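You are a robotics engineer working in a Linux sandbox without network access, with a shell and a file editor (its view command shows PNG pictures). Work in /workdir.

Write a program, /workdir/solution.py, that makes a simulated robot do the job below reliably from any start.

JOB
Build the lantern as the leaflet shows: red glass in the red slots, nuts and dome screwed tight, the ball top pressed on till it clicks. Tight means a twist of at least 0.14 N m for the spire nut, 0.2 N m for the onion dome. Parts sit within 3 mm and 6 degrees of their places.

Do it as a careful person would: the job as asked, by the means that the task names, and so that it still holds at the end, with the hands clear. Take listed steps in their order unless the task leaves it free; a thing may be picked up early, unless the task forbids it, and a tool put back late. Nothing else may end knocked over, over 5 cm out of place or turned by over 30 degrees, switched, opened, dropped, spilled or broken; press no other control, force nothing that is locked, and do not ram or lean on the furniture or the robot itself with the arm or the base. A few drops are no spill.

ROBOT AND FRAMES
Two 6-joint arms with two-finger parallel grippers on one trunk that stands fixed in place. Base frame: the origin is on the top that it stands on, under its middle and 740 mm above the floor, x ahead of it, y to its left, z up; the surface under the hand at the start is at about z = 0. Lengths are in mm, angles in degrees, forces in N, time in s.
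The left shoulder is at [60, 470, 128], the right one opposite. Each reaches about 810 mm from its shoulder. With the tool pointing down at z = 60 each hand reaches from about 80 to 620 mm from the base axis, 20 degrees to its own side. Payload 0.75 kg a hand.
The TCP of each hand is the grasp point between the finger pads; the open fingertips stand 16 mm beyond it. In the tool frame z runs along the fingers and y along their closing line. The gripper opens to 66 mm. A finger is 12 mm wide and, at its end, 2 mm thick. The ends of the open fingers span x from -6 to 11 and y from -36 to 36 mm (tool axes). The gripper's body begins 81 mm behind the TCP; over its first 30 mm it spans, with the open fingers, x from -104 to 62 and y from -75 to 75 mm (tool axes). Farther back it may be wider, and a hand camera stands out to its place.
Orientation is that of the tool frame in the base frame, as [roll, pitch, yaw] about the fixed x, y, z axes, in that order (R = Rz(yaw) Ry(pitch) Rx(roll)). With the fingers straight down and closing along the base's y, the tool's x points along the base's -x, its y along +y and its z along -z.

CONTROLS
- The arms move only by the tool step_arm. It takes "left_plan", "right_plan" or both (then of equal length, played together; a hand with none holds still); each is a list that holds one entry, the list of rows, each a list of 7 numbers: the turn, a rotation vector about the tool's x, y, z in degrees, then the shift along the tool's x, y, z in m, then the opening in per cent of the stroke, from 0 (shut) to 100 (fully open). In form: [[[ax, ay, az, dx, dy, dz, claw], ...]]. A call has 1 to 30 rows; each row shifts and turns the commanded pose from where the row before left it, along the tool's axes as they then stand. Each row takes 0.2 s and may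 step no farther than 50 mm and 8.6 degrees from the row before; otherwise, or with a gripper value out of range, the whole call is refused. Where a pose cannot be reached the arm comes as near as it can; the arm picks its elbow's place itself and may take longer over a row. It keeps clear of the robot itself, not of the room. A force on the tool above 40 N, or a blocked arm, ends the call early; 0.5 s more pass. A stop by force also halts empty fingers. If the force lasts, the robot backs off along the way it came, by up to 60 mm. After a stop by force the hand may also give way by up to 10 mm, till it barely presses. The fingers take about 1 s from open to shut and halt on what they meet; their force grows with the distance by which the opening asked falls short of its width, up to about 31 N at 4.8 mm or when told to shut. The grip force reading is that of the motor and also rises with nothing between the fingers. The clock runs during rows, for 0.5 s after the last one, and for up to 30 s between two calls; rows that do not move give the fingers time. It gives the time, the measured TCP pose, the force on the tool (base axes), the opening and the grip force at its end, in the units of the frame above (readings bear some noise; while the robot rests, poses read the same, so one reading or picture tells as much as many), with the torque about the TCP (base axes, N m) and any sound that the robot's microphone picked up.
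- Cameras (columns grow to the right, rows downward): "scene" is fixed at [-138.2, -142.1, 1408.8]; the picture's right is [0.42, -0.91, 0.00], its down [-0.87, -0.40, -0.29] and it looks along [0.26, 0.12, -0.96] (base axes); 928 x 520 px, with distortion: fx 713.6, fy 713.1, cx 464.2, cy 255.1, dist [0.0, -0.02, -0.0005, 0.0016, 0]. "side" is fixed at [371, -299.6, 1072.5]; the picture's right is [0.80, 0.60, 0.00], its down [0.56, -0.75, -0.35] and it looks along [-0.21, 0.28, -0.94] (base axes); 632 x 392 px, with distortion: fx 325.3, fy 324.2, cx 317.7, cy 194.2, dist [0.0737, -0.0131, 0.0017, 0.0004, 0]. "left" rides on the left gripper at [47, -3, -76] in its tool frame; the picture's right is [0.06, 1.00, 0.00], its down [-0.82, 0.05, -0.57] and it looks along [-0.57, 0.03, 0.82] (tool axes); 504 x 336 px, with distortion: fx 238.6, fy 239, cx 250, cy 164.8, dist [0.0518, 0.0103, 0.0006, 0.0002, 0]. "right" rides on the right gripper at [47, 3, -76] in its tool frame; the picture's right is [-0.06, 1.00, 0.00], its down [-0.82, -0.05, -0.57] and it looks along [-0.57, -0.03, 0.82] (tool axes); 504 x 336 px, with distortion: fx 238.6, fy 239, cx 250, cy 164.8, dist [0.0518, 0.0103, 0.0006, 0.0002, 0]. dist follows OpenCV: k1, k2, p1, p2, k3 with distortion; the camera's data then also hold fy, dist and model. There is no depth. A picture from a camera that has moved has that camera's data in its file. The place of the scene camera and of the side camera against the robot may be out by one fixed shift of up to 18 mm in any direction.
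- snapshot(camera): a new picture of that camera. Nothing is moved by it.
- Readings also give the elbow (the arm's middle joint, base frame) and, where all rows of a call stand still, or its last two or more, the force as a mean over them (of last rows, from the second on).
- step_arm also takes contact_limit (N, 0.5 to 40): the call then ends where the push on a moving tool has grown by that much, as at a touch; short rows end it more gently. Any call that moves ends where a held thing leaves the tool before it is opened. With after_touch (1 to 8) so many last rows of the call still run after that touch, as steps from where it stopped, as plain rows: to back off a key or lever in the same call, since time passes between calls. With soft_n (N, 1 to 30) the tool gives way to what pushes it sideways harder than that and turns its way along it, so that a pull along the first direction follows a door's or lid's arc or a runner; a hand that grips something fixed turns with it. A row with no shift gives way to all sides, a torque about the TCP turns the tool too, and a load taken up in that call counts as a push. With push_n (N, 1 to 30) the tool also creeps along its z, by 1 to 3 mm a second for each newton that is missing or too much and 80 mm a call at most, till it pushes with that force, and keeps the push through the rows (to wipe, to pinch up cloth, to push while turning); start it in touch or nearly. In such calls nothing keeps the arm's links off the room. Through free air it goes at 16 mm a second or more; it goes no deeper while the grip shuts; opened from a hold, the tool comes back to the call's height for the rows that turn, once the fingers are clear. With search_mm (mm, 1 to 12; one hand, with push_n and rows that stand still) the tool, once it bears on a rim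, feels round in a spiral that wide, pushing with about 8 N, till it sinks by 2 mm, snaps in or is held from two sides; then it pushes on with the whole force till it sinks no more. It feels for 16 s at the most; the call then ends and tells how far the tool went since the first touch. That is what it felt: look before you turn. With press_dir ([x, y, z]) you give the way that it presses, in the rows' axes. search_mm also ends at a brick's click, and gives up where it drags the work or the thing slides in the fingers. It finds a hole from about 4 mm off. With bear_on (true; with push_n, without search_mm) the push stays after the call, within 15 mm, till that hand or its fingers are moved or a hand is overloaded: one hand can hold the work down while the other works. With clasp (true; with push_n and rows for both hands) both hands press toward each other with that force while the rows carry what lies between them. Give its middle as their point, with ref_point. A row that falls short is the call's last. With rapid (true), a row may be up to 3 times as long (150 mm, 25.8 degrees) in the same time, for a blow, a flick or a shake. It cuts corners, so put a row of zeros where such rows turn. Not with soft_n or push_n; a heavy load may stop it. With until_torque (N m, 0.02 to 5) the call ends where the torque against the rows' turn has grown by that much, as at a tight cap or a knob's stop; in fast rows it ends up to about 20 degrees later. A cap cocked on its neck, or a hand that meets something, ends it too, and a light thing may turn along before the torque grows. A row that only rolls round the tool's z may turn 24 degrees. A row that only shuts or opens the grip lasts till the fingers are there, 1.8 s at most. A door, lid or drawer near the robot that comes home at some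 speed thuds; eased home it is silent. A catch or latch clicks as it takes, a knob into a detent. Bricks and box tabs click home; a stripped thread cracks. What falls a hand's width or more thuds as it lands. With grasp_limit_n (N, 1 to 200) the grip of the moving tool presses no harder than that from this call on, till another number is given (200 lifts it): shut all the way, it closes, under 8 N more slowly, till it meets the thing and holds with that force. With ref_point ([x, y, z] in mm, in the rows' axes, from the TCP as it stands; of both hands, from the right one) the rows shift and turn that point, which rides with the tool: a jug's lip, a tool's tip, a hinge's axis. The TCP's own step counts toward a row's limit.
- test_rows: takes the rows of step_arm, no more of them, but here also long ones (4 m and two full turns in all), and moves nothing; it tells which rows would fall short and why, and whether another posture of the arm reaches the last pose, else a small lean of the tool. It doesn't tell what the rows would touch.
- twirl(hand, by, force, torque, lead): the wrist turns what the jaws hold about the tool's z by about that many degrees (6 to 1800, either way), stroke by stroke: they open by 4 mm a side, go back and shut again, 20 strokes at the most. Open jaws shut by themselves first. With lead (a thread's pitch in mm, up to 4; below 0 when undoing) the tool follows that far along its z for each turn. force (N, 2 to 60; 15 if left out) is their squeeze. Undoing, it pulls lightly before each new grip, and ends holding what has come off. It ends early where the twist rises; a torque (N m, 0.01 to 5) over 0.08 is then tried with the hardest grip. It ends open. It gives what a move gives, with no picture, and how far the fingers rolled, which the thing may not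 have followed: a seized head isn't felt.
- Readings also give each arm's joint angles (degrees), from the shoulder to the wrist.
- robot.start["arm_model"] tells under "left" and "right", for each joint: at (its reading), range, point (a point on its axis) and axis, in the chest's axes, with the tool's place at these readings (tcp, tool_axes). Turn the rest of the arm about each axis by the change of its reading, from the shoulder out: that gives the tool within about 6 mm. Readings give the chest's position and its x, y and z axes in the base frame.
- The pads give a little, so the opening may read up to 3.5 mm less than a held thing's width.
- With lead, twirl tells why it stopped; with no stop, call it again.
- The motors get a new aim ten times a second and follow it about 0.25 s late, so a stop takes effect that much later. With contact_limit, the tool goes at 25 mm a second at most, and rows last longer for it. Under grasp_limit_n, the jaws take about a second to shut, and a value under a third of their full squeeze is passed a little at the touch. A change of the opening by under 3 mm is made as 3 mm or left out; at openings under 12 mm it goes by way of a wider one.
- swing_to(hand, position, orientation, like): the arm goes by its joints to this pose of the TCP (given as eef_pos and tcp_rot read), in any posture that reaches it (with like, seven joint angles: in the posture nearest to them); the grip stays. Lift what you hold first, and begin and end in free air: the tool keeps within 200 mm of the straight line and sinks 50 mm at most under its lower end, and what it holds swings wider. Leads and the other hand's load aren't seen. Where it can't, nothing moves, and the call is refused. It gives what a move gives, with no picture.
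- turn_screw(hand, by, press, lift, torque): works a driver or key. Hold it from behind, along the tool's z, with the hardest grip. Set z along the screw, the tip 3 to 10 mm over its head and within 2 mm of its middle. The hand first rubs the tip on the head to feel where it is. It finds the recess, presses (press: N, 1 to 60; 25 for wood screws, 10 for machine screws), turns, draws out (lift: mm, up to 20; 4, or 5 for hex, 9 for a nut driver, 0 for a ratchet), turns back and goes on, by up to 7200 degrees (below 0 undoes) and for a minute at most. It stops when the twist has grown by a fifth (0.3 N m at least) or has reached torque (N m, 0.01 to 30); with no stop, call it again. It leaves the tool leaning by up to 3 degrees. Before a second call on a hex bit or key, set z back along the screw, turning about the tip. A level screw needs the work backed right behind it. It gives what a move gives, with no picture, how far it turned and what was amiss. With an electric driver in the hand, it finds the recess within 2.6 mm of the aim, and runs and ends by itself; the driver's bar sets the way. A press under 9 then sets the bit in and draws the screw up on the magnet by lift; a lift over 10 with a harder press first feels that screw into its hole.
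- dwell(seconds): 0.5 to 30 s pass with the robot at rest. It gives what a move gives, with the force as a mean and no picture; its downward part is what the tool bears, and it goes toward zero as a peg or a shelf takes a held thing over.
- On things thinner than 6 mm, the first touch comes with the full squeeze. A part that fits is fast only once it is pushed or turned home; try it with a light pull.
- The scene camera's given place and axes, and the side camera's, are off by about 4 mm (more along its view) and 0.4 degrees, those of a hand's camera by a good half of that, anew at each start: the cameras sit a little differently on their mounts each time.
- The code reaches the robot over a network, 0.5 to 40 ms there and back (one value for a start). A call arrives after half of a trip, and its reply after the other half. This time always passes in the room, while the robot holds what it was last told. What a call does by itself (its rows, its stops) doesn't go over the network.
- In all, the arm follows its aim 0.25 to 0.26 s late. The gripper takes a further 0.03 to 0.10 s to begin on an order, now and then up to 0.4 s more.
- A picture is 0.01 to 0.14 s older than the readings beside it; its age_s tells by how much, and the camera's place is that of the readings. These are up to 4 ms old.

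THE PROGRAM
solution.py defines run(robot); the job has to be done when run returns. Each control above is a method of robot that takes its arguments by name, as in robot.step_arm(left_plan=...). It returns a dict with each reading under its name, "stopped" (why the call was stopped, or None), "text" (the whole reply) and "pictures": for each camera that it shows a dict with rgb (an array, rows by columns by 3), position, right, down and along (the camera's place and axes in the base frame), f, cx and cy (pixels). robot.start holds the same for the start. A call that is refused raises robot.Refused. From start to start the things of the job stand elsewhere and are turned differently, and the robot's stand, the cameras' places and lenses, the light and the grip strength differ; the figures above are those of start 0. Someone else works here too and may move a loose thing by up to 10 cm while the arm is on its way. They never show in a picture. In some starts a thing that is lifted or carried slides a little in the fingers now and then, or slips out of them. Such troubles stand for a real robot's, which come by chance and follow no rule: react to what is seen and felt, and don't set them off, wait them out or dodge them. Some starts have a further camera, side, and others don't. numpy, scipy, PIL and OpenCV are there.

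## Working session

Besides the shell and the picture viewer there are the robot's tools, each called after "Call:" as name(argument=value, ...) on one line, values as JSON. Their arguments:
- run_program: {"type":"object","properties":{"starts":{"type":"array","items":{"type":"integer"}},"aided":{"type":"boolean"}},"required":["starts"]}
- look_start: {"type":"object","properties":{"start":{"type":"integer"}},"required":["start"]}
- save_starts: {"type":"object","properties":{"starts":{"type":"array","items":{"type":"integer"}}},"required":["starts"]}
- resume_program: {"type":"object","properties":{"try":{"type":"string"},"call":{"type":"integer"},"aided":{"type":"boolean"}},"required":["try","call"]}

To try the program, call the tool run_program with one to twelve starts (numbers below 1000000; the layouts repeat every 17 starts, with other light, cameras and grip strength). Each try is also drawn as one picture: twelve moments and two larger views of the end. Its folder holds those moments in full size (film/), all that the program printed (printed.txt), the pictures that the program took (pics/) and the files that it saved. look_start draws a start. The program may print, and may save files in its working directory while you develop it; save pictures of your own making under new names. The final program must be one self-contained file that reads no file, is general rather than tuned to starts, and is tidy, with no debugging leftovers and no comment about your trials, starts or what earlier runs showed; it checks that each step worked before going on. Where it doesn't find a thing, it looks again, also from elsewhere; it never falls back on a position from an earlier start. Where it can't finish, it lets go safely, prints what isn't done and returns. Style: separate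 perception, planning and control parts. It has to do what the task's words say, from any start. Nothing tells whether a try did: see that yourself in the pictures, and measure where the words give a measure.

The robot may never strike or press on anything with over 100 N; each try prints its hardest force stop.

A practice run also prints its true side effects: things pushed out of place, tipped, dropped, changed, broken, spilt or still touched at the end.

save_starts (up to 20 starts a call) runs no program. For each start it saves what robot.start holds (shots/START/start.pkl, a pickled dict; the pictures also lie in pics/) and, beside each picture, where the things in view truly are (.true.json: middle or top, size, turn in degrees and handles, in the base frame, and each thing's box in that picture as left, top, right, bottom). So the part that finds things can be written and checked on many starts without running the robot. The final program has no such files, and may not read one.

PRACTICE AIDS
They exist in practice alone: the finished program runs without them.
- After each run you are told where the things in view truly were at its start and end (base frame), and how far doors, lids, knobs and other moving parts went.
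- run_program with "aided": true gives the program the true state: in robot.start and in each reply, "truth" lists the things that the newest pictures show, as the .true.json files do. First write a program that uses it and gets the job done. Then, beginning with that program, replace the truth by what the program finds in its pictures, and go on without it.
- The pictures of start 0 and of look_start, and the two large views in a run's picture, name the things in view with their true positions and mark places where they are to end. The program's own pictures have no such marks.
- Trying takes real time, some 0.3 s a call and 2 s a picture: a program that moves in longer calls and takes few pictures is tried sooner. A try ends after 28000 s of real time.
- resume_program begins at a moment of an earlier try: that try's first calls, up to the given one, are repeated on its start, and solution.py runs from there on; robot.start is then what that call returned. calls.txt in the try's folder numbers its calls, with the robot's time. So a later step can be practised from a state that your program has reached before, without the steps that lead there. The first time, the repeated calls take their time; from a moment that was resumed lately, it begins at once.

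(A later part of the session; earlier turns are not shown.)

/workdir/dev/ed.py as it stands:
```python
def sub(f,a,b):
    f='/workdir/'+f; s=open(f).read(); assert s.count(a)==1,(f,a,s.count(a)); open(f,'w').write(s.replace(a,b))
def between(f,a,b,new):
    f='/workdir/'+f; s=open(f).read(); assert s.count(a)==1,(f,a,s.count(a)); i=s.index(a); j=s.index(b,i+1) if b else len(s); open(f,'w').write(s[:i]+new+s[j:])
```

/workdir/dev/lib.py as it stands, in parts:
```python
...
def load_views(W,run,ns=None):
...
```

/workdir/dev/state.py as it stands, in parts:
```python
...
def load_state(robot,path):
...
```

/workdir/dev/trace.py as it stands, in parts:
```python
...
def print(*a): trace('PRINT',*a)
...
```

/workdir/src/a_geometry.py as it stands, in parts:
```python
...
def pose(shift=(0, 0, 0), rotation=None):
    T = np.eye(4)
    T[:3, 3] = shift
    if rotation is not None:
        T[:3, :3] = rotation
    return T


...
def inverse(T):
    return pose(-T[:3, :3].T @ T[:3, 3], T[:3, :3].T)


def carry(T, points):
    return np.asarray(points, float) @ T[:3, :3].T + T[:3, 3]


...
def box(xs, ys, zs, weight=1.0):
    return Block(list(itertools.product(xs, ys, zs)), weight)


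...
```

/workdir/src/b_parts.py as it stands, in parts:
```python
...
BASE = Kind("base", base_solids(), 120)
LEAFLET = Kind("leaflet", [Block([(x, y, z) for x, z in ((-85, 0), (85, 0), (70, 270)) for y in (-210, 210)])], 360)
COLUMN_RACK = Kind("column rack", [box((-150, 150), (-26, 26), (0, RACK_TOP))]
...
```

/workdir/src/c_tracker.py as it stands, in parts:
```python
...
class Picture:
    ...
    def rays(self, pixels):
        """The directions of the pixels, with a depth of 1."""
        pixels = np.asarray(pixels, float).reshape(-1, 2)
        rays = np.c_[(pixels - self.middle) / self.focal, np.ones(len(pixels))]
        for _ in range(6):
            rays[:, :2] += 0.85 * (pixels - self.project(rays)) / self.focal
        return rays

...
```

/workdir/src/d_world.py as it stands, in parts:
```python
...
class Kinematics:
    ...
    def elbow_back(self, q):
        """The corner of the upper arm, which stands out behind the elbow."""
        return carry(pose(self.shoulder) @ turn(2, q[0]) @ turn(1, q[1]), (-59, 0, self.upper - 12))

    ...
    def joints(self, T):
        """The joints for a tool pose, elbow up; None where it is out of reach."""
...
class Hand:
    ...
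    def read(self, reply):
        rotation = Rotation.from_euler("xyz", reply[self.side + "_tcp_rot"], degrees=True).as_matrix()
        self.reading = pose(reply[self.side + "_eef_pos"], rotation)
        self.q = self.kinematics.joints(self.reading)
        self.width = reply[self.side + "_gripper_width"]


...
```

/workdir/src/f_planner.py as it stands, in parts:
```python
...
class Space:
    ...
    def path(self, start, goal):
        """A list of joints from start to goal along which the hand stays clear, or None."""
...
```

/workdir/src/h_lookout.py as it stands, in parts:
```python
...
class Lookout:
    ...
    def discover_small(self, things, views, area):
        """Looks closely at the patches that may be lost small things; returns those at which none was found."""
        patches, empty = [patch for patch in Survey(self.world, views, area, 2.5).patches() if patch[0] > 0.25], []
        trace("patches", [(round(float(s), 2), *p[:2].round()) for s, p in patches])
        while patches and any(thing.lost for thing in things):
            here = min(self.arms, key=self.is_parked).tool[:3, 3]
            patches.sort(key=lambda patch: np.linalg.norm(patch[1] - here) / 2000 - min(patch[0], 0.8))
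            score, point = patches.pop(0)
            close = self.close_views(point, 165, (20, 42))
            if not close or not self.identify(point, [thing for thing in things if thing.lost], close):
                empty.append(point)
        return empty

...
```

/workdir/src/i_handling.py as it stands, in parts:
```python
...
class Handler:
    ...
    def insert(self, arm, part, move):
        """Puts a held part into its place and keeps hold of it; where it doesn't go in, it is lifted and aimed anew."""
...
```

Call:
run_program(starts=[19,20,21,24], aided=true)

```text
start 19: the program ran to its end; ended at 260 s after 133 calls; force stops 0; side effects: none; picture: runs/019_start19/film.png
truly, at the start (base frame, mm): lantern base middle [266.0, -19.0, 63.0], turned -93.0 degrees; candle socket middle [398.0, -94.0, 14.0], turned 98.0 degrees; short candle middle [165.0, -350.0, 29.0], turned -128.0 degrees; lantern column middle [248.0, 364.0, 60.0], turned -80.0 degrees; pierced brass panel middle [377.0, 368.0, 59.0], turned -29.0 degrees; lantern column middle [257.0, 314.0, 60.0], turned -80.0 degrees; red glass panel middle [379.0, 218.0, 59.0], turned -29.0 degrees; lantern column middle [266.0, 265.0, 60.0], turned -80.0 degrees; pierced brass panel middle [378.0, 318.0, 59.0], turned -29.0 degrees; lantern column middle [275.0, 216.0, 60.0], turned -80.0 degrees; red glass panel middle [379.0, 168.0, 59.0], turned -29.0 degrees; lantern column middle [284.0, 167.0, 60.0], turned -80.0 degrees; pierced brass panel middle [378.0, 268.0, 59.0], turned -29.0 degrees; lantern column middle [293.0, 118.0, 60.0], turned -80.0 degrees; red glass panel middle [380.0, 118.0, 59.0], turned -29.0 degrees; lantern roof middle [301.0, -295.0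, 14.0], turned -89.0 degrees
truly, at the end (base frame, mm): lantern base middle [266.0, -19.0, 63.0], turned -93.0 degrees; candle socket middle [266.0, -18.0, 30.0], turned 141.0 degrees; short candle middle [165.0, -350.0, 29.0], turned -128.0 degrees; lantern column middle [248.0, 364.0, 60.0], turned -80.0 degrees; pierced brass panel middle [377.0, 368.0, 59.0], turned -29.0 degrees; lantern column middle [257.0, 314.0, 60.0], turned -80.0 degrees; red glass panel middle [379.0, 218.0, 59.0], turned -29.0 degrees; lantern column middle [266.0, 265.0, 60.0], turned -80.0 degrees; pierced brass panel middle [378.0, 318.0, 59.0], turned -29.0 degrees; lantern column middle [275.0, 216.0, 60.0], turned -80.0 degrees; red glass panel middle [379.0, 168.0, 59.0], turned -29.0 degrees; lantern column middle [284.0, 167.0, 60.0], turned -80.0 degrees; pierced brass panel middle [378.0, 268.0, 59.0], turned -29.0 degrees; lantern column middle [293.0, 118.0, 60.0], turned -80.0 degrees; red glass panel middle [380.0, 118.0, 59.0], turned -29.0 degrees; lantern roof middle [301.0, -295.0, 14.0], turned -89.0 degrees
troubles 0 | [133 260s] PRINT Not fitted: column, column, column, column, column, column, panel, panel, panel, pa | [133 260s] real 233.73 cpu 48.68 MB 236

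start 20: the program ran to its end; ended at 1365 s after 1033 calls; force stops 0; side effects: none; picture: runs/019_start20/film.png
truly, at the start (base frame, mm): lantern base middle [289.0, -57.0, 63.0], turned -94.0 degrees; candle socket middle [138.0, -193.0, 14.0], turned -69.0 degrees; short candle middle [403.0, 50.0, 29.0], turned 24.0 degrees; lantern column middle [300.0, 351.0, 60.0], turned -94.0 degrees; pierced brass panel middle [391.0, 373.0, 59.0], turned -23.0 degrees; lantern column middle [296.0, 301.0, 60.0], turned -94.0 degrees; red glass panel middle [409.0, 224.0, 59.0], turned -23.0 degrees; lantern column middle [293.0, 251.0, 60.0], turned -94.0 degrees; pierced brass panel middle [397.0, 323.0, 59.0], turned -23.0 degrees; lantern column middle [289.0, 202.0, 60.0], turned -94.0 degrees; red glass panel middle [415.0, 174.0, 59.0], turned -23.0 degrees; lantern column middle [286.0, 152.0, 60.0], turned -94.0 degrees; pierced brass panel middle [403.0, 274.0, 59.0], turned -23.0 degrees; lantern column middle [282.0, 102.0, 60.0], turned -94.0 degrees; red glass panel middle [421.0, 125.0, 59.0], turned -23.0 degrees; lantern roof middle [274.0, -342.0, 14.0], turned -1.0 degrees
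truly, at the end (base frame, mm): lantern base middle [289.0, -57.0, 63.0], turned -94.0 degrees; candle socket middle [289.0, -57.0, 30.0], turned -74.0 degrees; short candle middle [290.0, -57.0, 57.0], turned -9.0 degrees; lantern column middle [292.0, 5.0, 64.0], turned -139.0 degrees; pierced brass panel middle [318.0, -12.0, 63.0], turned -34.0 degrees; lantern column middle [237.0, -23.0, 64.0], turned -148.0 degrees; red glass panel middle [265.0, -12.0, 63.0], turned 26.0 degrees; lantern column middle [345.0, -29.0, 64.0], turned -110.0 degrees; pierced brass panel middle [236.0, -53.0, 63.0], turned -94.0 degrees; lantern column middle [233.0, -85.0, 64.0], turned -117.0 degrees; red glass panel middle [342.0, -62.0, 63.0], turned -94.0 degrees; lantern column middle [341.0, -92.0, 64.0], turned -108.0 degrees; pierced brass panel middle [311.0, -106.0, 63.0], turned -154.0 degrees; lantern column middle [285.0, -119.0, 64.0], turned -111.0 degrees; red glass panel middle [259.0, -102.0, 63.0], turned -33.0 degrees; lantern roof middle [290.0, -57.0, 126.0], turned 26.0 degrees
troubles 0 | [1033 1365s] PRINT The lantern is built. | [1033 1365s] real 1569.40 cpu 119.94 MB 241

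start 21: the program ran to its end; ended at 1365 s after 1059 calls; force stops 0; side effects: none; picture: runs/019_start21/film.png
truly, at the start (base frame, mm): lantern base middle [287.0, -30.0, 63.0], turned -90.0 degrees; candle socket middle [410.0, -54.0, 14.0], turned -37.0 degrees; short candle middle [470.0, -367.0, 29.0], turned 70.0 degrees; lantern column middle [255.0, 371.0, 60.0], turned -87.0 degrees; pierced brass panel middle [448.0, 321.0, 59.0], turned -29.0 degrees; lantern column middle [257.0, 321.0, 60.0], turned -87.0 degrees; red glass panel middle [451.0, 171.0, 59.0], turned -29.0 degrees; lantern column middle [260.0, 271.0, 60.0], turned -87.0 degrees; pierced brass panel middle [449.0, 271.0, 59.0], turned -29.0 degrees; lantern column middle [263.0, 221.0, 60.0], turned -87.0 degrees; red glass panel middle [453.0, 121.0, 59.0], turned -29.0 degrees; lantern column middle [265.0, 171.0, 60.0], turned -87.0 degrees; pierced brass panel middle [450.0, 221.0, 59.0], turned -29.0 degrees; lantern column middle [268.0, 121.0, 60.0], turned -87.0 degrees; red glass panel middle [454.0, 71.0, 59.0], turned -29.0 degrees; lantern roof middle [278.0, -294.0, 14.0], turned 57.0 degrees
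truly, at the end (base frame, mm): lantern base middle [287.0, -31.0, 63.0], turned -91.0 degrees; candle socket middle [287.0, -31.0, 30.0], turned -39.0 degrees; short candle middle [287.0, -30.0, 57.0], turned 113.0 degrees; lantern column middle [288.0, 31.0, 64.0], turned -120.0 degrees; pierced brass panel middle [315.0, 14.0, 63.0], turned -31.0 degrees; lantern column middle [234.0, 1.0, 64.0], turned -120.0 degrees; red glass panel middle [262.0, 16.0, 63.0], turned -151.0 degrees; lantern column middle [341.0, -1.0, 64.0], turned -106.0 degrees; pierced brass panel middle [233.0, -30.0, 63.0], turned -91.0 degrees; lantern column middle [232.0, -61.0, 64.0], turned -106.0 degrees; red glass panel middle [341.0, -33.0, 63.0], turned -91.0 degrees; lantern column middle [340.0, -63.0, 64.0], turned -105.0 degrees; pierced brass panel middle [314.0, -78.0, 63.0], turned -151.0 degrees; lantern column middle [287.0, -93.0, 64.0], turned -91.0 degrees; red glass panel middle [261.0, -75.0, 63.0], turned -31.0 degrees; lantern roof middle [287.0, -31.0, 126.0], turned 29.0 degrees
troubles 1 | [1059 1365s] PRINT The lantern is built. | [1059 1365s] real 1592.43 cpu 126.32 MB 233

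start 24: the program ran to its end; ended at 229 s after 118 calls; force stops 0; side effects: none; picture: runs/019_start24/film.png
truly, at the start (base frame, mm): lantern base middle [264.0, -9.0, 63.0], turned -105.0 degrees; candle socket middle [396.0, -276.0, 14.0], turned 180.0 degrees; short candle middle [136.0, 42.0, 29.0], turned 75.0 degrees; lantern column middle [192.0, 459.0, 60.0], turned -86.0 degrees; pierced brass panel middle [396.0, 432.0, 59.0], turned -35.0 degrees; lantern column middle [195.0, 409.0, 60.0], turned -86.0 degrees; red glass panel middle [383.0, 283.0, 59.0], turned -35.0 degrees; lantern column middle [198.0, 359.0, 60.0], turned -86.0 degrees; pierced brass panel middle [392.0, 382.0, 59.0], turned -35.0 degrees; lantern column middle [202.0, 309.0, 60.0], turned -86.0 degrees; red glass panel middle [379.0, 233.0, 59.0], turned -35.0 degrees; lantern column middle [205.0, 259.0, 60.0], turned -86.0 degrees; pierced brass panel middle [387.0, 332.0, 59.0], turned -35.0 degrees; lantern column middle [208.0, 209.0, 60.0], turned -86.0 degrees; red glass panel middle [374.0, 183.0, 59.0], turned -35.0 degrees; lantern roof middle [150.0, -308.0, 14.0], turned -107.0 degrees
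truly, at the end (base frame, mm): lantern base middle [264.0, -9.0, 63.0], turned -105.0 degrees; candle socket middle [264.0, -9.0, 30.0], turned 165.0 degrees; short candle middle [136.0, 42.0, 29.0], turned 75.0 degrees; lantern column middle [192.0, 459.0, 60.0], turned -86.0 degrees; pierced brass panel middle [396.0, 432.0, 59.0], turned -35.0 degrees; lantern column middle [195.0, 409.0, 60.0], turned -86.0 degrees; red glass panel middle [383.0, 283.0, 59.0], turned -35.0 degrees; lantern column middle [198.0, 359.0, 60.0], turned -86.0 degrees; pierced brass panel middle [392.0, 382.0, 59.0], turned -35.0 degrees; lantern column middle [202.0, 309.0, 60.0], turned -86.0 degrees; red glass panel middle [379.0, 233.0, 59.0], turned -35.0 degrees; lantern column middle [205.0, 259.0, 60.0], turned -86.0 degrees; pierced brass panel middle [387.0, 332.0, 59.0], turned -35.0 degrees; lantern column middle [208.0, 209.0, 60.0], turned -86.0 degrees; red glass panel middle [374.0, 183.0, 59.0], turned -35.0 degrees; lantern roof middle [150.0, -308.0, 14.0], turned -107.0 degrees
troubles 0 | [118 229s] PRINT Not fitted: column, column, column, column, column, column, panel, panel, panel, pa | [118 229s] real 214.69 cpu 44.86 MB 235
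```

View /workdir/runs/019_start20/film.png

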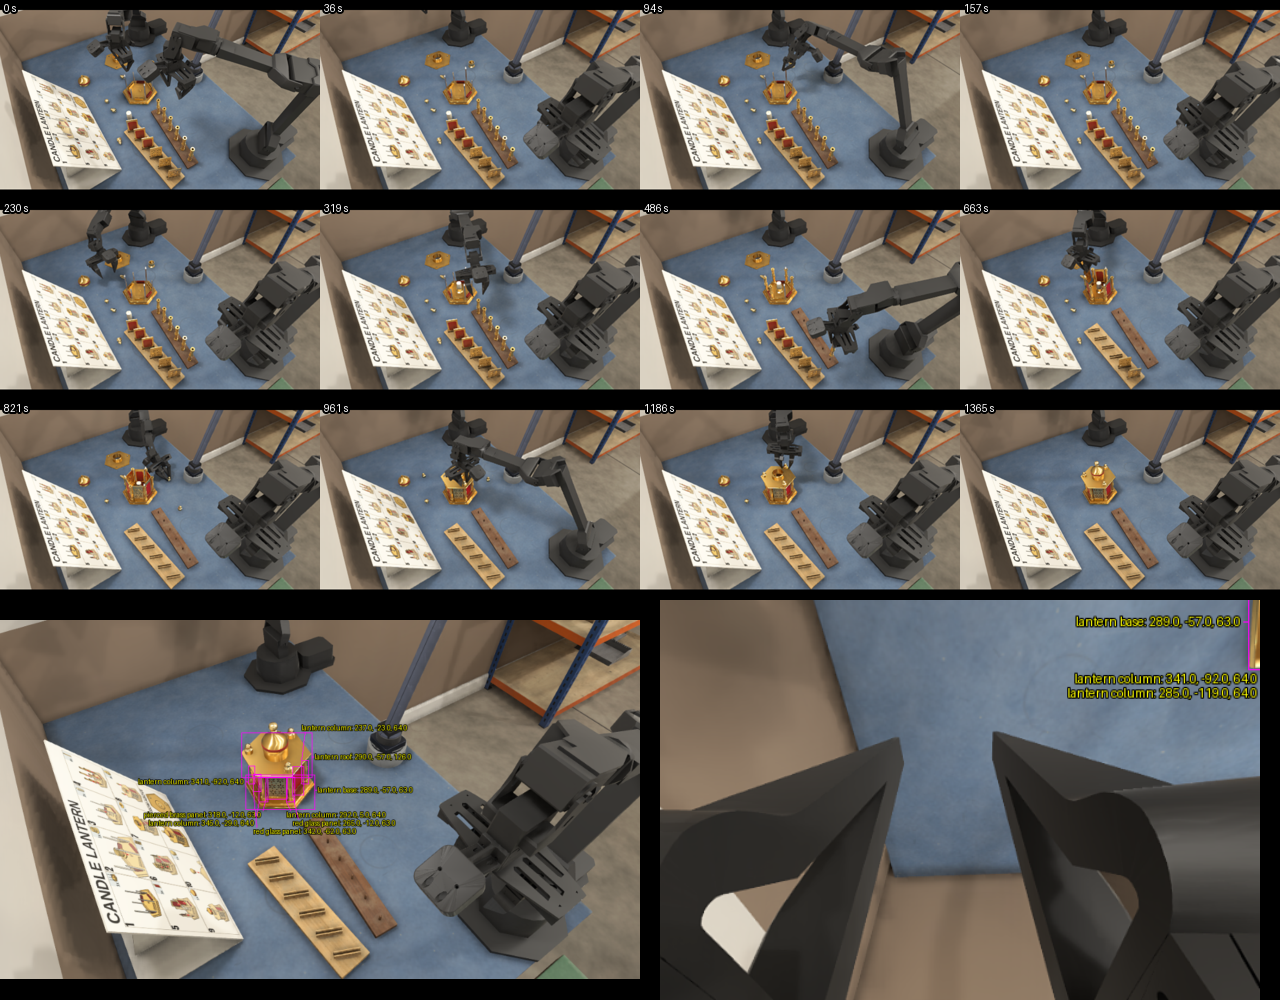

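```bash
cd /workdir; for s in 19 24; do grep -v " fit " runs/019_start$s/trace.txt | grep -E "PRINT|FOUND|identify|patches|move|walls" | cut -c1-220; done; grep -E "TROUBLE|PRINT" runs/019_start2[01]/trace.txt | cut -c1-250
```

```text
[34 43s] PRINT Trouble: the right arm has no clear way.
[68 120s] patches [(0.98, (431.0), (-399.0)), (0.96, (161.0), (-351.0)), (0.61, (337.0), (-231.0)), (0.71, (679.0), (-181.0)), (0.96, (384.0), (-176.0)), (0.95, (146.0), (-108.0)), (0.95, (395.0), (-92.0)), (0.93, (437.0
[74 150s] identify [ 145.97 -108.47   10.  ] [('ball', (1.6), 1), ('nut', (1.16), 1), ('nut', (0.95), 0)]
[78 158s] identify [394.99 -91.91  10.  ] [('socket', (1.74), 1), ('candle', (0.97), 1), ('candle', (0.79), 0)]
[82 165s] identify [ 383.73 -175.68   10.  ] [('nut', (1.36), 0), ('ball', (0.98), 1), ('nut', (0.87), 1)]
[86 174s] identify [437.02 -17.92  10.  ] [('nut', (1.36), 0), ('nut', (1.04), 1), ('ball', (0.92), 1)]
[91 186s] identify [445.46 144.39  10.  ] [('nut', (1.39), 0), ('ball', (0.97), 1), ('nut', (0.91), 1)]
[96 199s] identify [710.81 231.81  10.  ] [('candle', (1.28), 0), ('nut', (0.98), 0), ('ball', (0.9), 1)]
[101 214s] identify [ 679.49 -180.74   10.  ] [('candle', (1.01), 0), ('ball', (0.89), 1), ('dome', (0.89), 1)]
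[105 221s] identify [ 431.24 -399.46   10.  ] [('dome', (1.76), 1), ('candle', (0.88), 1), ('socket', (0.86), 1)]
[105 221s] FOUND base False [262.11 -17.97  63.19] 86.96 1.00
[105 221s] FOUND leaflet False [590.  30. 135.] -6.00 1.00
[105 221s] FOUND column rack False [266.67 242.27  15.62] 100.34 1.00
[105 221s] FOUND panel rack False [372.94 243.58  11.46] 90.80 1.00
[105 221s] FOUND roof False [ 298.58 -294.69   14.46] 90.59 1.00
[105 221s] FOUND socket False [393.9  -93.74  14.07] -0.82 1.00
[105 221s] FOUND candle False [702.49 209.32  10.92] -105.44 0.00
[105 221s] FOUND dome False [ 427.98 -398.77   28.32] 0.55 1.00
[105 221s] FOUND ball False [ 145.39 -108.14   10.71] 0.07 1.00
[105 221s] FOUND nut False [ 384.8  -174.51    9.  ] 11.01 0.00
[105 221s] FOUND nut False [436.15 -15.69   8.96] -123.65 -0.00
[105 221s] FOUND nut False [445.25 146.34   9.45] 77.91 0.00
[105 221s] walls 738 -624 reds [0, 2, 4] [10, 12, 11]
[105 221s] move socket right 3.24 tilt -10.00 direct True [262.16 -17.92  16.39]
[132 254s] PRINT no arm can bring this candle to that place
[132 254s] PRINT Stopped: no candle can be brought to its place.
[133 260s] PRINT Not fitted: column, column, column, column, column, column, panel, panel, panel, panel, panel, panel, roof, candle, dome, ball, nut, nut, nut
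[34 41s] PRINT Trouble: the right arm has no clear way.
[68 122s] patches [(0.97, (393.0), (-279.0)), (0.97, (528.0), (-254.0)), (0.98, (316.0), (-202.0)), (0.71, (656.0), (-214.0)), (0.94, (394.0), (-142.0)), (0.92, (445.0), (-122.0)), (0.96, (421.0), (-41.0)), (0.94, (138.0
[72 145s] identify [421.49 -40.55  10.  ] [('nut', (1.38), 0), ('ball', (0.99), 1), ('nut', (0.9), 1)]
[77 158s] identify [ 445.47 -121.64   10.  ] [('nut', (1.22), 0), ('ball', (1.08), 1), ('nut', (0.97), 1)]
[81 164s] identify [ 393.84 -141.85   10.  ] [('ball', (1.38), 1), ('nut', (1.11), 1), ('nut', (0.96), 0)]
[85 171s] identify [ 315.74 -202.37   10.  ] [('dome', (1.63), 1), ('socket', (0.78), 1), ('candle', (0.72), 0)]
[89 178s] identify [ 393.22 -278.9    10.  ] [('socket', (1.61), 1), ('candle', (0.82), 1), ('ball', (0.79), 1)]
[93 188s] identify [ 527.89 -253.66   10.  ] [('nut', (1.1), 0), ('ball', (0.88), 1), ('nut', (0.86), 1)]
[97 196s] identify [ 655.86 -214.45   10.  ] [('candle', (1.36), 0), ('socket', (0.95), 1), ('candle', (0.82), 1)]
[97 196s] FOUND base False [266.77 -10.57  63.58] 74.50 1.00
[97 196s] FOUND leaflet False [565.   0. 135.] -2.00 1.00
[97 196s] FOUND column rack False [207.57 333.48  15.86] 93.06 1.00
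[97 196s] FOUND panel rack False [390.7  303.01  11.02] 84.19 1.00
[97 196s] FOUND roof False [ 146.81 -307.21   14.3 ] 71.55 1.00
[97 196s] FOUND socket False [ 393.17 -279.48   13.86] -0.89 1.00
[97 196s] FOUND candle False [ 652.61 -191.86   10.76] -140.76 -0.00
[97 196s] FOUND dome False [ 314.87 -202.16   27.99] 1.89 1.00
[97 196s] FOUND ball False [ 392.91 -141.59   10.66] 0.07 1.00
[97 196s] FOUND nut False [423.06 -40.47   8.93] 161.35 -0.00
[97 196s] FOUND nut False [ 442.03 -121.07    8.77] -2.33 -0.00
[97 196s] FOUND nut False [ 523.11 -255.74    8.74] 37.91 -0.00
[97 196s] walls 682 -580 reds [0, 2, 4] [10, 12, 11]
[97 196s] move socket right 3.22 tilt -10.00 direct True [266.68 -10.57  16.78]
[117 224s] PRINT no arm can bring this candle to that place
[117 224s] PRINT Stopped: no candle can be brought to its place.
[118 229s] PRINT Not fitted: column, column, column, column, column, column, panel, panel, panel, panel, panel, panel, roof, candle, dome, ball, nut, nut, nut
runs/019_start20/trace.txt:[34 42s] PRINT Trouble: the right arm has no clear way.
runs/019_start20/trace.txt:[1033 1365s] PRINT The lantern is built.
runs/019_start21/trace.txt:[34 42s] PRINT Trouble: the right arm has no clear way.
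runs/019_start21/trace.txt:[535 715s] PRINT Trouble: the nut is not where it was.
runs/019_start21/trace.txt:[535 715s] TROUBLE the nut is not where it was [ 411.44 -142.11    9.34] ['take', 'observe_loose'] 
runs/019_start21/trace.txt:[569 766s] PRINT no arm can bring this nut to that place
runs/019_start21/trace.txt:[1059 1365s] PRINT The lantern is built.
```

```bash
cd /workdir; cat dev/mont.py; ls runs/019_start19/ | head -100 | tr '\n' ' '; python3 dev/mont.py runs/019_start19/f009[456]_candle.jpg runs/019_start24/f009[567]_candle.jpg
```

```text
import sys,cv2,numpy as np
def mont(ims,cols,scale=1.0,out='/tmp/a.png'):
    ims=[np.dstack([i]*3) if i.ndim==2 else i for i in ims]
    ims=[cv2.resize(i,None,fx=scale,fy=scale,interpolation=cv2.INTER_CUBIC if scale>1 else cv2.INTER_AREA) for i in ims]
    h=max(i.shape[0] for i in ims);w=max(i.shape[1] for i in ims)
    rows=-(-len(ims)//cols)
    M=np.zeros((rows*h,cols*w,3),np.uint8)
    for k,i in enumerate(ims):
        M[k//cols*h:k//cols*h+i.shape[0],k%cols*w:k%cols*w+i.shape[1]]=i
    cv2.imwrite(out,M)
if __name__=='__main__':
    ims=[]
    for f in sys.argv[3:]:
        i=cv2.imread(f); cv2.putText(i,f.split('/')[-1][:-4],(3,12),0,0.4,(0,255,0),1); ims.append(i)
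    mont(ims,int(sys.argv[1]),float(sys.argv[2]))
calls.txt f0009_column_rack.jpg f0009_panel_rack.jpg f0017_panel_rack.jpg f0019_column_rack.jpg f0019_panel_rack.jpg f0026_roof.jpg f0028_roof.jpg f0030_roof.jpg f0036_base.jpg f0038_base.jpg f0040_base.jpg f0042_base.jpg f0042_roof.jpg f0044_base.jpg f0046_base.jpg f0048_base.jpg f0048_column_rack.jpg f0050_base.jpg f0054_base.jpg f0056_base.jpg f0056_column_rack.jpg f0058_base.jpg f0058_panel_rack.jpg f0060_base.jpg f0062_base.jpg f0064_base.jpg f0066_base.jpg f0068_base.jpg f0072_ball.jpg f0074_ball.jpg f0076_socket.jpg f0078_socket.jpg f0080_nut.jpg f0082_nut.jpg f0084_nut.jpg f0086_nut.jpg f0089_nut.jpg f0091_nut.jpg f0094_candle.jpg f0096_candle.jpg f0103_dome.jpg f0105_dome.jpg f0107_socket.jpg f0110_socket.jpg f0121_base.jpg f0121_socket.jpg f0132_base.jpg f0132_socket.jpg film film.png log.pkl pics printed.txt solution.py state_done1.pkl state_end.pkl state_found.pkl state_noway34.pkl trace.txt views.pkl Traceback (most recent call last):
  File "/workdir/dev/mont.py", line 15, in <module>
    mont(ims,int(sys.argv[1]),float(sys.argv[2]))
             ~~~^^^^^^^^^^^^^
ValueError: invalid literal for int() with base 10: 'runs/019_start19/f0094_candle.jpg'
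```

View /tmp/a.png

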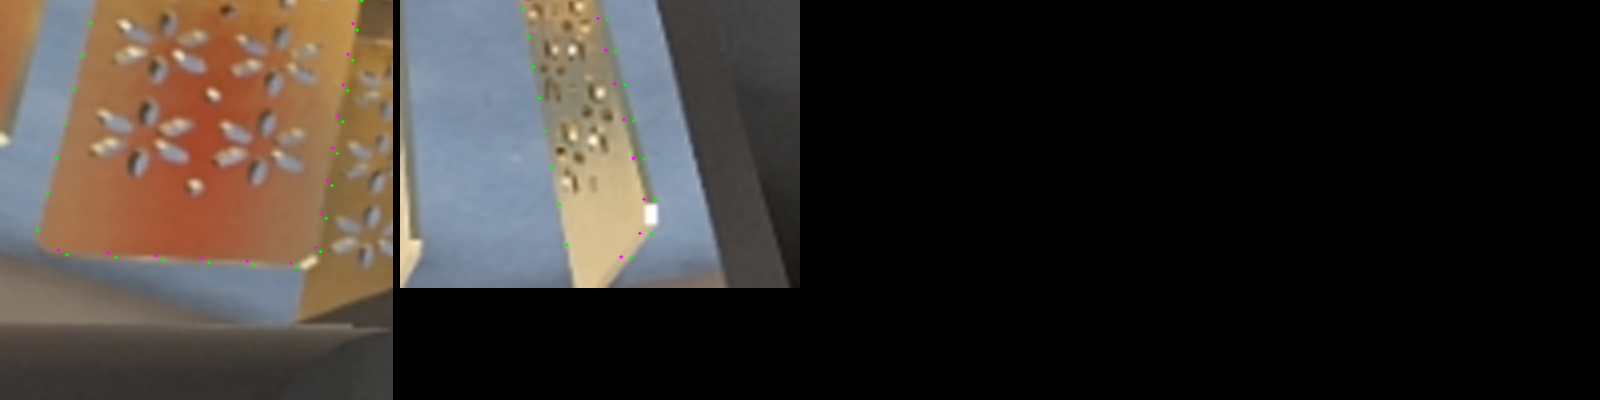

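```bash
cd /workdir; python3 dev/mont.py 2 0.7 runs/019_start19/f009[46]_candle.jpg runs/019_start24/f009[57]_candle.jpg
```

```text
(no output)
```

View /tmp/a.png

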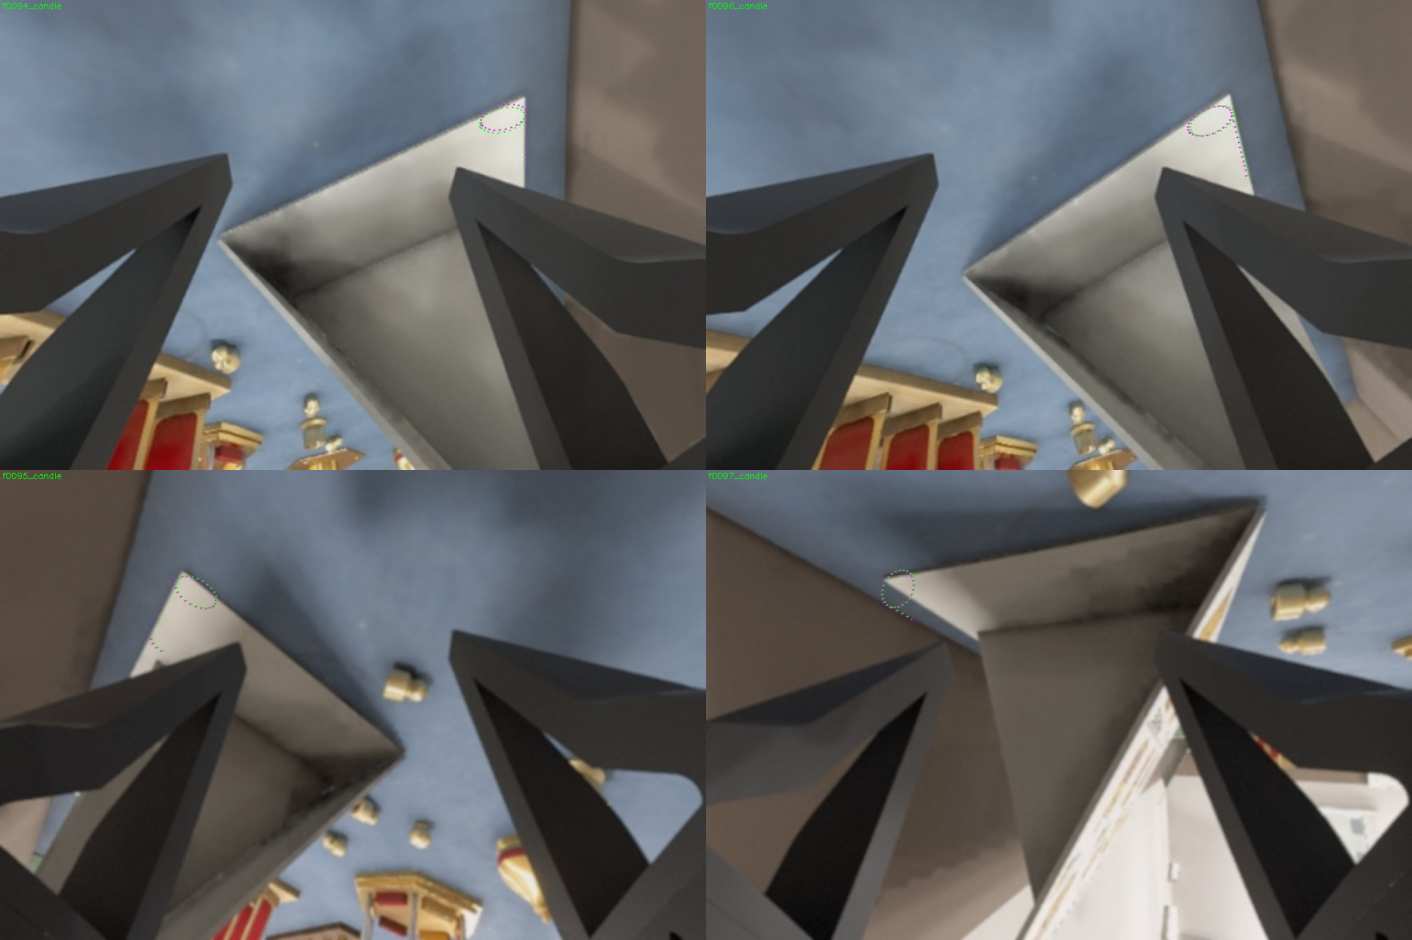

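```bash
cd /workdir; cat dev/lib.py
```

```text
import glob,os,pickle,json,time,sys
def trace(*a): print(*a)
def trace_fit(*a): pass
for f in sorted(glob.glob('/workdir/src/[a-y]_*.py')): exec(compile(open(f).read(),f,'exec'))
from mont import mont
np.set_printoptions(linewidth=200,suppress=True,precision=2)
def campose(d):
    u,_,v=np.linalg.svd(np.array([d['right'],d['down'],d['along']]).T); return pose(d['position'],u@v)
def loadpic(f):
    d=json.load(open(f[:-4]+'.json')); d['rgb']=cv2.imread(f)[...,::-1].copy(); return d
def draw(pic,items,s=2,crop=None,others=[],gamma=1,sp=3):
    im=cv2.resize((255*(pic.rgb[...,::-1]/255)**gamma).astype(np.uint8),None,fx=s,fy=s,interpolation=cv2.INTER_CUBIC)
    for i,(sh,T) in enumerate(items):
        o=Outline(pic,sh,T,others+items[:i]+items[i+1:],sp)
        for p,t in zip(o.pixels,o.on_table): cv2.circle(im,tuple(((p+.5)*s*16-8).astype(int)),10 if s<4 else 16,(0,255,0) if t else (255,0,255),-1,cv2.LINE_AA,4)
    if crop is not None:
        x0,y0,x1,y1=[max(0,int(c*s)) for c in crop]; im=im[y0:y1,x0:x1]
    return im
def tune(make,x0,views,steps,rounds=3,cov=np.diag([2,2,2,.7,.7,.7])**2):
    """views: list of [pic,T,others]; coordinate search on sharp edge score."""
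    x=dict(x0)
    def score(x,update=False):
        sh=make(**x); t=0
        for v in views:
            f=refine(v[0],sh,v[1],cov if len(v)<4 else v[3],v[2],np.zeros(6))
            if f is None: continue
            t+=f.match
            if update: v[1]=f.T
        return t/len(views)
    for r in range(rounds):
        score(x,True)
        for k,st in steps.items():
            st=st/(1.4**r); ds=np.array([-1,0,1.])*st; sc=[score({**x,k:x[k]+d}) for d in ds]
            a,b,_=np.polyfit(ds,sc,2); x[k]=round(x[k]+(np.clip(-b/2/a,-st,st) if a<0 else ds[np.argmax(sc)]),2)
        print({k:float(v) for k,v in x.items()},round(score(x,True),3),flush=True)
    return x
def mkview(W,e):
    h=W.hands[e['h']]; h.read(e['o']); return View(h,e['pic'])
def calib(s,run='004'):
    st=pickle.load(open(f'/workdir/shots/{s}/start.pkl','rb')); W=World(st)
    L=pickle.load(open(f'/workdir/runs/{run}_start{s}/log.pkl','rb'))
    t=[t for t in json.load(open(f'/workdir/shots/{s}/pics/000_scene.true.json'))['things'] if 'base' in t['name']][0]
    B=W.add(BASE); W.put(B,None,planar(*t['centre'][:2],t['yaw']+60),[3,3,.5,0.05,0.05,2]); V=[]
    for e in L:
        if e['kind']=='pic' and e['h'] in W.hands:
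            v=mkview(W,e); V.append(v)
            if e['tag']=='base':
                f=W.fit(v,B); W.absorb(v,B,f); v.cost=f.cost
    return W,V
def load_run(run):
    """World with calibrated errors and all views of a try."""
    s=int(run.split('start')[1]); D=f'/workdir/runs/{run}'
    st=pickle.load(open(f'/workdir/shots/{s%17}/start.pkl','rb'))
    for h in('left','right'): st['pictures'][h]=loadpic(f'{D}/pics/000_{h}.png')
    W=World(st); base=W.add(BASE); x,P,rest=pickle.load(open(D+'/w.pkl','rb')); n=len(W.x); W.x=x[:n].copy(); W.P=P[:n,:n].copy(); base.rest=rest; base.lost=False
    V=[]
    for f in sorted(glob.glob(D+'/pics/*.png')):
        h=f[:-4].split('_')[-1]
        if h in W.hands and '/000_' not in f: v=View(W.hands[h],loadpic(f)); v.width=66; v.n=f.split('/')[-1][:3]; V.append(v)
    return W,base,V
def topview(a): return np.ascontiguousarray((np.clip(a,0,1)*255).astype(np.uint8).transpose(1,0,*range(2,a.ndim))[::-1,::-1])
def joint_log(run,state=None):
    """per hand: list of (n, t, q_cmd rows, q_read, width, options)"""
    s=int(run.split('start')[1].split('_')[0]); st=pickle.load(open(f'/workdir/shots/{s%17}/start.pkl','rb')); W=World(st)
    L=pickle.load(open(f'/workdir/runs/{run}/log.pkl','rb')); out={'left':[],'right':[]}; cmd={}
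    if state: cmd=dict(zip(('left','right'),[a[0] for a in pickle.load(open('/workdir/runs/'+state,'rb'))['arms']]))
    for n,name,k,o in L:
        for h,H in W.hands.items():
            if name=='swing_to' and k['hand']==h: cmd[h]=pose(k['position'],Rotation.from_euler('xyz',k['orientation'],degrees=True).as_matrix())
            if name=='step_arm' and h+'_plan' in k and h in cmd:
                qs=[H.kinematics.joints(cmd[h])]
                for r in k[h+'_plan'][0]:
                    cmd[h]=cmd[h]@from_twist(np.r_[np.array(r[3:6])*1000,r[:3]]); qs.append(H.kinematics.joints(cmd[h]))
                H.read(o)
                if not o['stopped'] and all(q is not None for q in qs): out[h].append((n,o['t'],np.array(qs),H.q.copy(),H.width,o))
    return out,W
_T={'n':0}
exec(open('/workdir/dev/state.py').read())
def load_views(W,run,ns=None):
    D=f'/workdir/runs/{run}'; V={}; hands=list(W.hands.values())
    log={n:o for n,_,_,o in pickle.load(open(D+'/log.pkl','rb'))}
    calls=[int(l.split()[0]) for l in open(D+'/calls.txt') if 'snapshot' in l]
    files=sorted([f for f in glob.glob(D+'/pics/*.png') if '/000_' not in f],key=lambda f:int(f.split('/')[-1].split('_')[0]))
    keep=[(h.q,h.width) for h in hands]
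    for n,f in list(zip(calls[::-1],files[::-1]))[::-1]:
        h=f[:-4].split('_')[-1]
        if h in W.hands and (ns is None or n in ns):
            for H in hands: H.read(log[max(k for k in log if k<=n)])
            v=View(hands,W.hands[h],loadpic(f)); v.n=n; V[n]=v
    for h,(q,w) in zip(hands,keep): h.q,h.width=q,w
    return V
def crop_at(W,v,t,r=28,s=7,shape=None,T=None,dots=True):
    T=W.relative(t,v.hand.camera,v) if T is None else T; sh=shape or t.kind.shape; c=v.picture.project(carry(T,sh.centre)[None])[0]
    return draw(v.picture,[(sh,T)] if dots else [],s,(c[0]-r,c[1]-r,c[0]+r,c[1]+r),gamma=.8)
```

```bash
cd /workdir; export OMP_NUM_THREADS=1 OPENBLAS_NUM_THREADS=1; cat > dev/t29.py <<'E'
import sys; sys.path.insert(0,'/workdir/dev')
exec(open('/workdir/dev/lib.py').read()); exec(open('/workdir/src/z_job.py').read())
for run,ns,pix in (('019_start19',(94,96),{94:[(525,97),(220,238)],96:[(524,94),(258,274)]}),('019_start24',(95,97),{95:[(183,101),(403,282)],97:[(178,108),(558,32)]})):
    L,_=load_state(None,f'/workdir/runs/{run}/state_found.pkl'); W=L.world
    V=load_views(W,run,ns)
    for n,v in V.items():
        C=W.pose(v.hand.camera,v)
        for p in pix[n]:
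            r=C[:3,:3]@v.picture.rays(np.array(p)/1.4)[0]; P=C[:3,3]+r*(3-C[2,3])/r[2]
            print(run,n,P,carry(inverse(W.pose(W.things[1])),P))
E
python3 dev/t29.py
```

```text
019_start19 94 [720.9  232.62   3.  ] [109.01 215.2    3.  ]
019_start19 94 [526.7 246.8   3. ] [-85.61 208.99   3.  ]
019_start19 96 [720.91 232.28   3.  ] [109.05 214.86   3.  ]
019_start19 96 [526.74 246.64   3.  ] [-85.56 208.84   3.  ]
019_start24 95 [ 664.58 -215.06    3.  ] [ 107.02 -211.45    3.  ]
019_start24 95 [ 477.7  -205.62    3.  ] [ -80.07 -208.54    3.  ]
019_start24 97 [ 661.28 -215.95    3.  ] [ 103.76 -212.46    3.  ]
019_start24 97 [ 474.28 -207.58    3.  ] [ -83.42 -210.62    3.  ]
```

```bash
cd /workdir; export OMP_NUM_THREADS=1 OPENBLAS_NUM_THREADS=1; python3 - <<'E'
exec(open('dev/ed.py').read())
sub('src/b_parts.py','''for y in (-210, 210)])], 360)''','''for y in (-210, 210)]),
                           box((-85, 110), (-212, 212), (0, 4))], 360)''')
sub('src/h_lookout.py','''patches.sort(key=lambda patch: np.linalg.norm(patch[1] - here) / 2000 - min(patch[0], 0.8))''','''patches.sort(key=lambda patch: np.linalg.norm(patch[1] - here) if patch[0] > 0.8 else 2000 / patch[0])''')
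E
cat > dev/t30.py <<'E'
import sys; sys.path.insert(0,'/workdir/dev')
exec(open('/workdir/dev/lib.py').read()); exec(open('/workdir/src/z_job.py').read())
L,ex=load_state(None,'/workdir/runs/019_start19/state_noway34.pkl'); W=L.world
h=W.hands[ex['side']]; T=ex['T']; print(T,h.kinematics.joints(T),h.q, h.kinematics.elbow_back(h.kinematics.joints(T)),W.right_wall)
E
python3 dev/t30.py; sed -n 1,40p runs/019_start19/trace.txt | cut -c1-200
```

```text
[[  -0.04    0.99    0.1   214.93]
 [   0.98    0.03    0.18 -178.73]
 [   0.18    0.1    -0.98  260.  ]
 [   0.      0.      0.      1.  ]] [ 62.    -2.01  87.87  -0.    82.15 150.  ] [41.98  8.63 74.51 -0.01 86.76  0.08] [  27.48 -531.27  419.6 ] -570.0
[34 43s] CHECKPOINT noway34 call 34
[34 43s] PRINT Trouble: the right arm has no clear way.
[34 43s] base candidate 0.98 [ 280. -310.] 0.25 396
[34 43s] base candidate 0.94 [ 285. -310.] 0.19 526
[34 43s] base candidate 0.74 [260. -30.] 0.61 745
[34 43s] base candidate 0.72 [ 315. -270.] 0.25 574
[34 43s] base candidate 0.72 [265. -30.] 0.62 810
[34 43s] base candidate 0.71 [255. -30.] 0.67 644
[34 43s] base candidate 0.71 [270.  -5.] 0.71 859
[34 43s] base candidate 0.70 [255.   0.] 0.81 776
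[34 43s] base candidate 0.69 [260. -15.] 0.69 577
[34 43s] base candidate 0.67 [245.   0.] 0.80 697
[34 43s] base candidate 0.67 [265. -20.] 0.78 520
[34 43s] base candidate 0.57 [340. 120.] 0.24 778
[34 43s] leaflet 0.66 [605.  35.] -12.00
[36 51s] fit 36 base match 0.77 n 956 cost 3.10 d [ -5.4  -11.32   0.95  -0.56   0.3    0.19]
[38 54s] fit 38 base match 0.74 n 1171 cost 2.19 d [-1.28  1.06 -0.56 -0.22 -0.14  0.25]
[40 58s] fit 40 base match 0.68 n 1014 cost 1.51 d [-0.21 -0.53 -0.2   0.12  0.19  0.04]
[42 60s] fit 42 base match 0.74 n 1075 cost 1.84 d [-0.32 -0.82 -0.95 -0.09 -0.02  0.03]
[44 67s] fit 44 base match 0.66 n 1041 cost 2.38 d [-1.14  0.92 -0.7   0.14  0.04  0.03]
[46 71s] fit 46 base match 0.71 n 1063 cost 1.72 d [-1.05  0.24 -1.02  0.05  0.09 -0.01]
[48 75s] fit 48 base match 0.70 n 981 cost 0.81 d [-0.63 -0.15 -0.05 -0.05  0.05  0.01]
[50 81s] fit 50 base match 0.73 n 1019 cost 1.40 d [-0.2  -0.44  0.12  0.09  0.06  0.02]
[54 94s] fit 54 base match 0.74 n 925 cost 4.48 d [-7.51 -6.57 -0.47 -1.26  0.01 -3.24]
[56 96s] fit 56 base match 0.74 n 939 cost 2.86 d [-1.76 -1.88 -0.97 -0.11  0.01 -0.15]
[58 99s] fit 58 base match 0.65 n 982 cost 1.12 d [-0.57 -0.87  0.08 -0.16  0.12  0.11]
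[60 102s] fit 60 base match 0.69 n 1021 cost 3.60 d [-0.48 -1.32  0.1  -0.22 -0.06  0.16]
[62 108s] fit 62 base match 0.62 n 943 cost 3.38 d [ 0.85 -0.75 -1.05  0.03 -0.24  0.02]
[64 113s] fit 64 base match 0.67 n 1065 cost 2.87 d [-0.95  0.61  0.38  0.04 -0.08 -0.05]
[66 117s] fit 66 base match 0.71 n 1023 cost 1.00 d [ 0.33 -0.05  0.23 -0.05 -0.12  0.03]
[68 120s] fit 68 base match 0.67 n 979 cost 1.00 d [ 0.81 -0.11 -0.3   0.01 -0.13  0.03]
[68 120s] sixth turn gain base -0.54
[68 120s] leaflet 0.64 [590.  30.] -6.00
[68 120s] slots 0.20 -0.05
[68 120s] big roof 0.98 [ 296. -296.]
[68 120s] fit 28 roof match 0.79 n 188 cost 1.63 d [ 2.62 -0.61 -0.7  -0.01  0.06  1.1 ]
[68 120s] fit 26 roof match 0.86 n 200 cost 4.62 d [-1.81 -0.04 -0.33  0.12  0.01 -0.04]
[68 120s] fit 42 roof match 0.82 n 260 cost 0.65 d [-0.15 -0.31 -0.29  0.02 -0.07  0.1 ]
[68 120s] fit 30 roof match 0.84 n 162 cost 4.20 d [-0.38  0.47 -0.47  0.03  0.05 -0.02]
[68 120s] sixth turn gain roof -0.65
```

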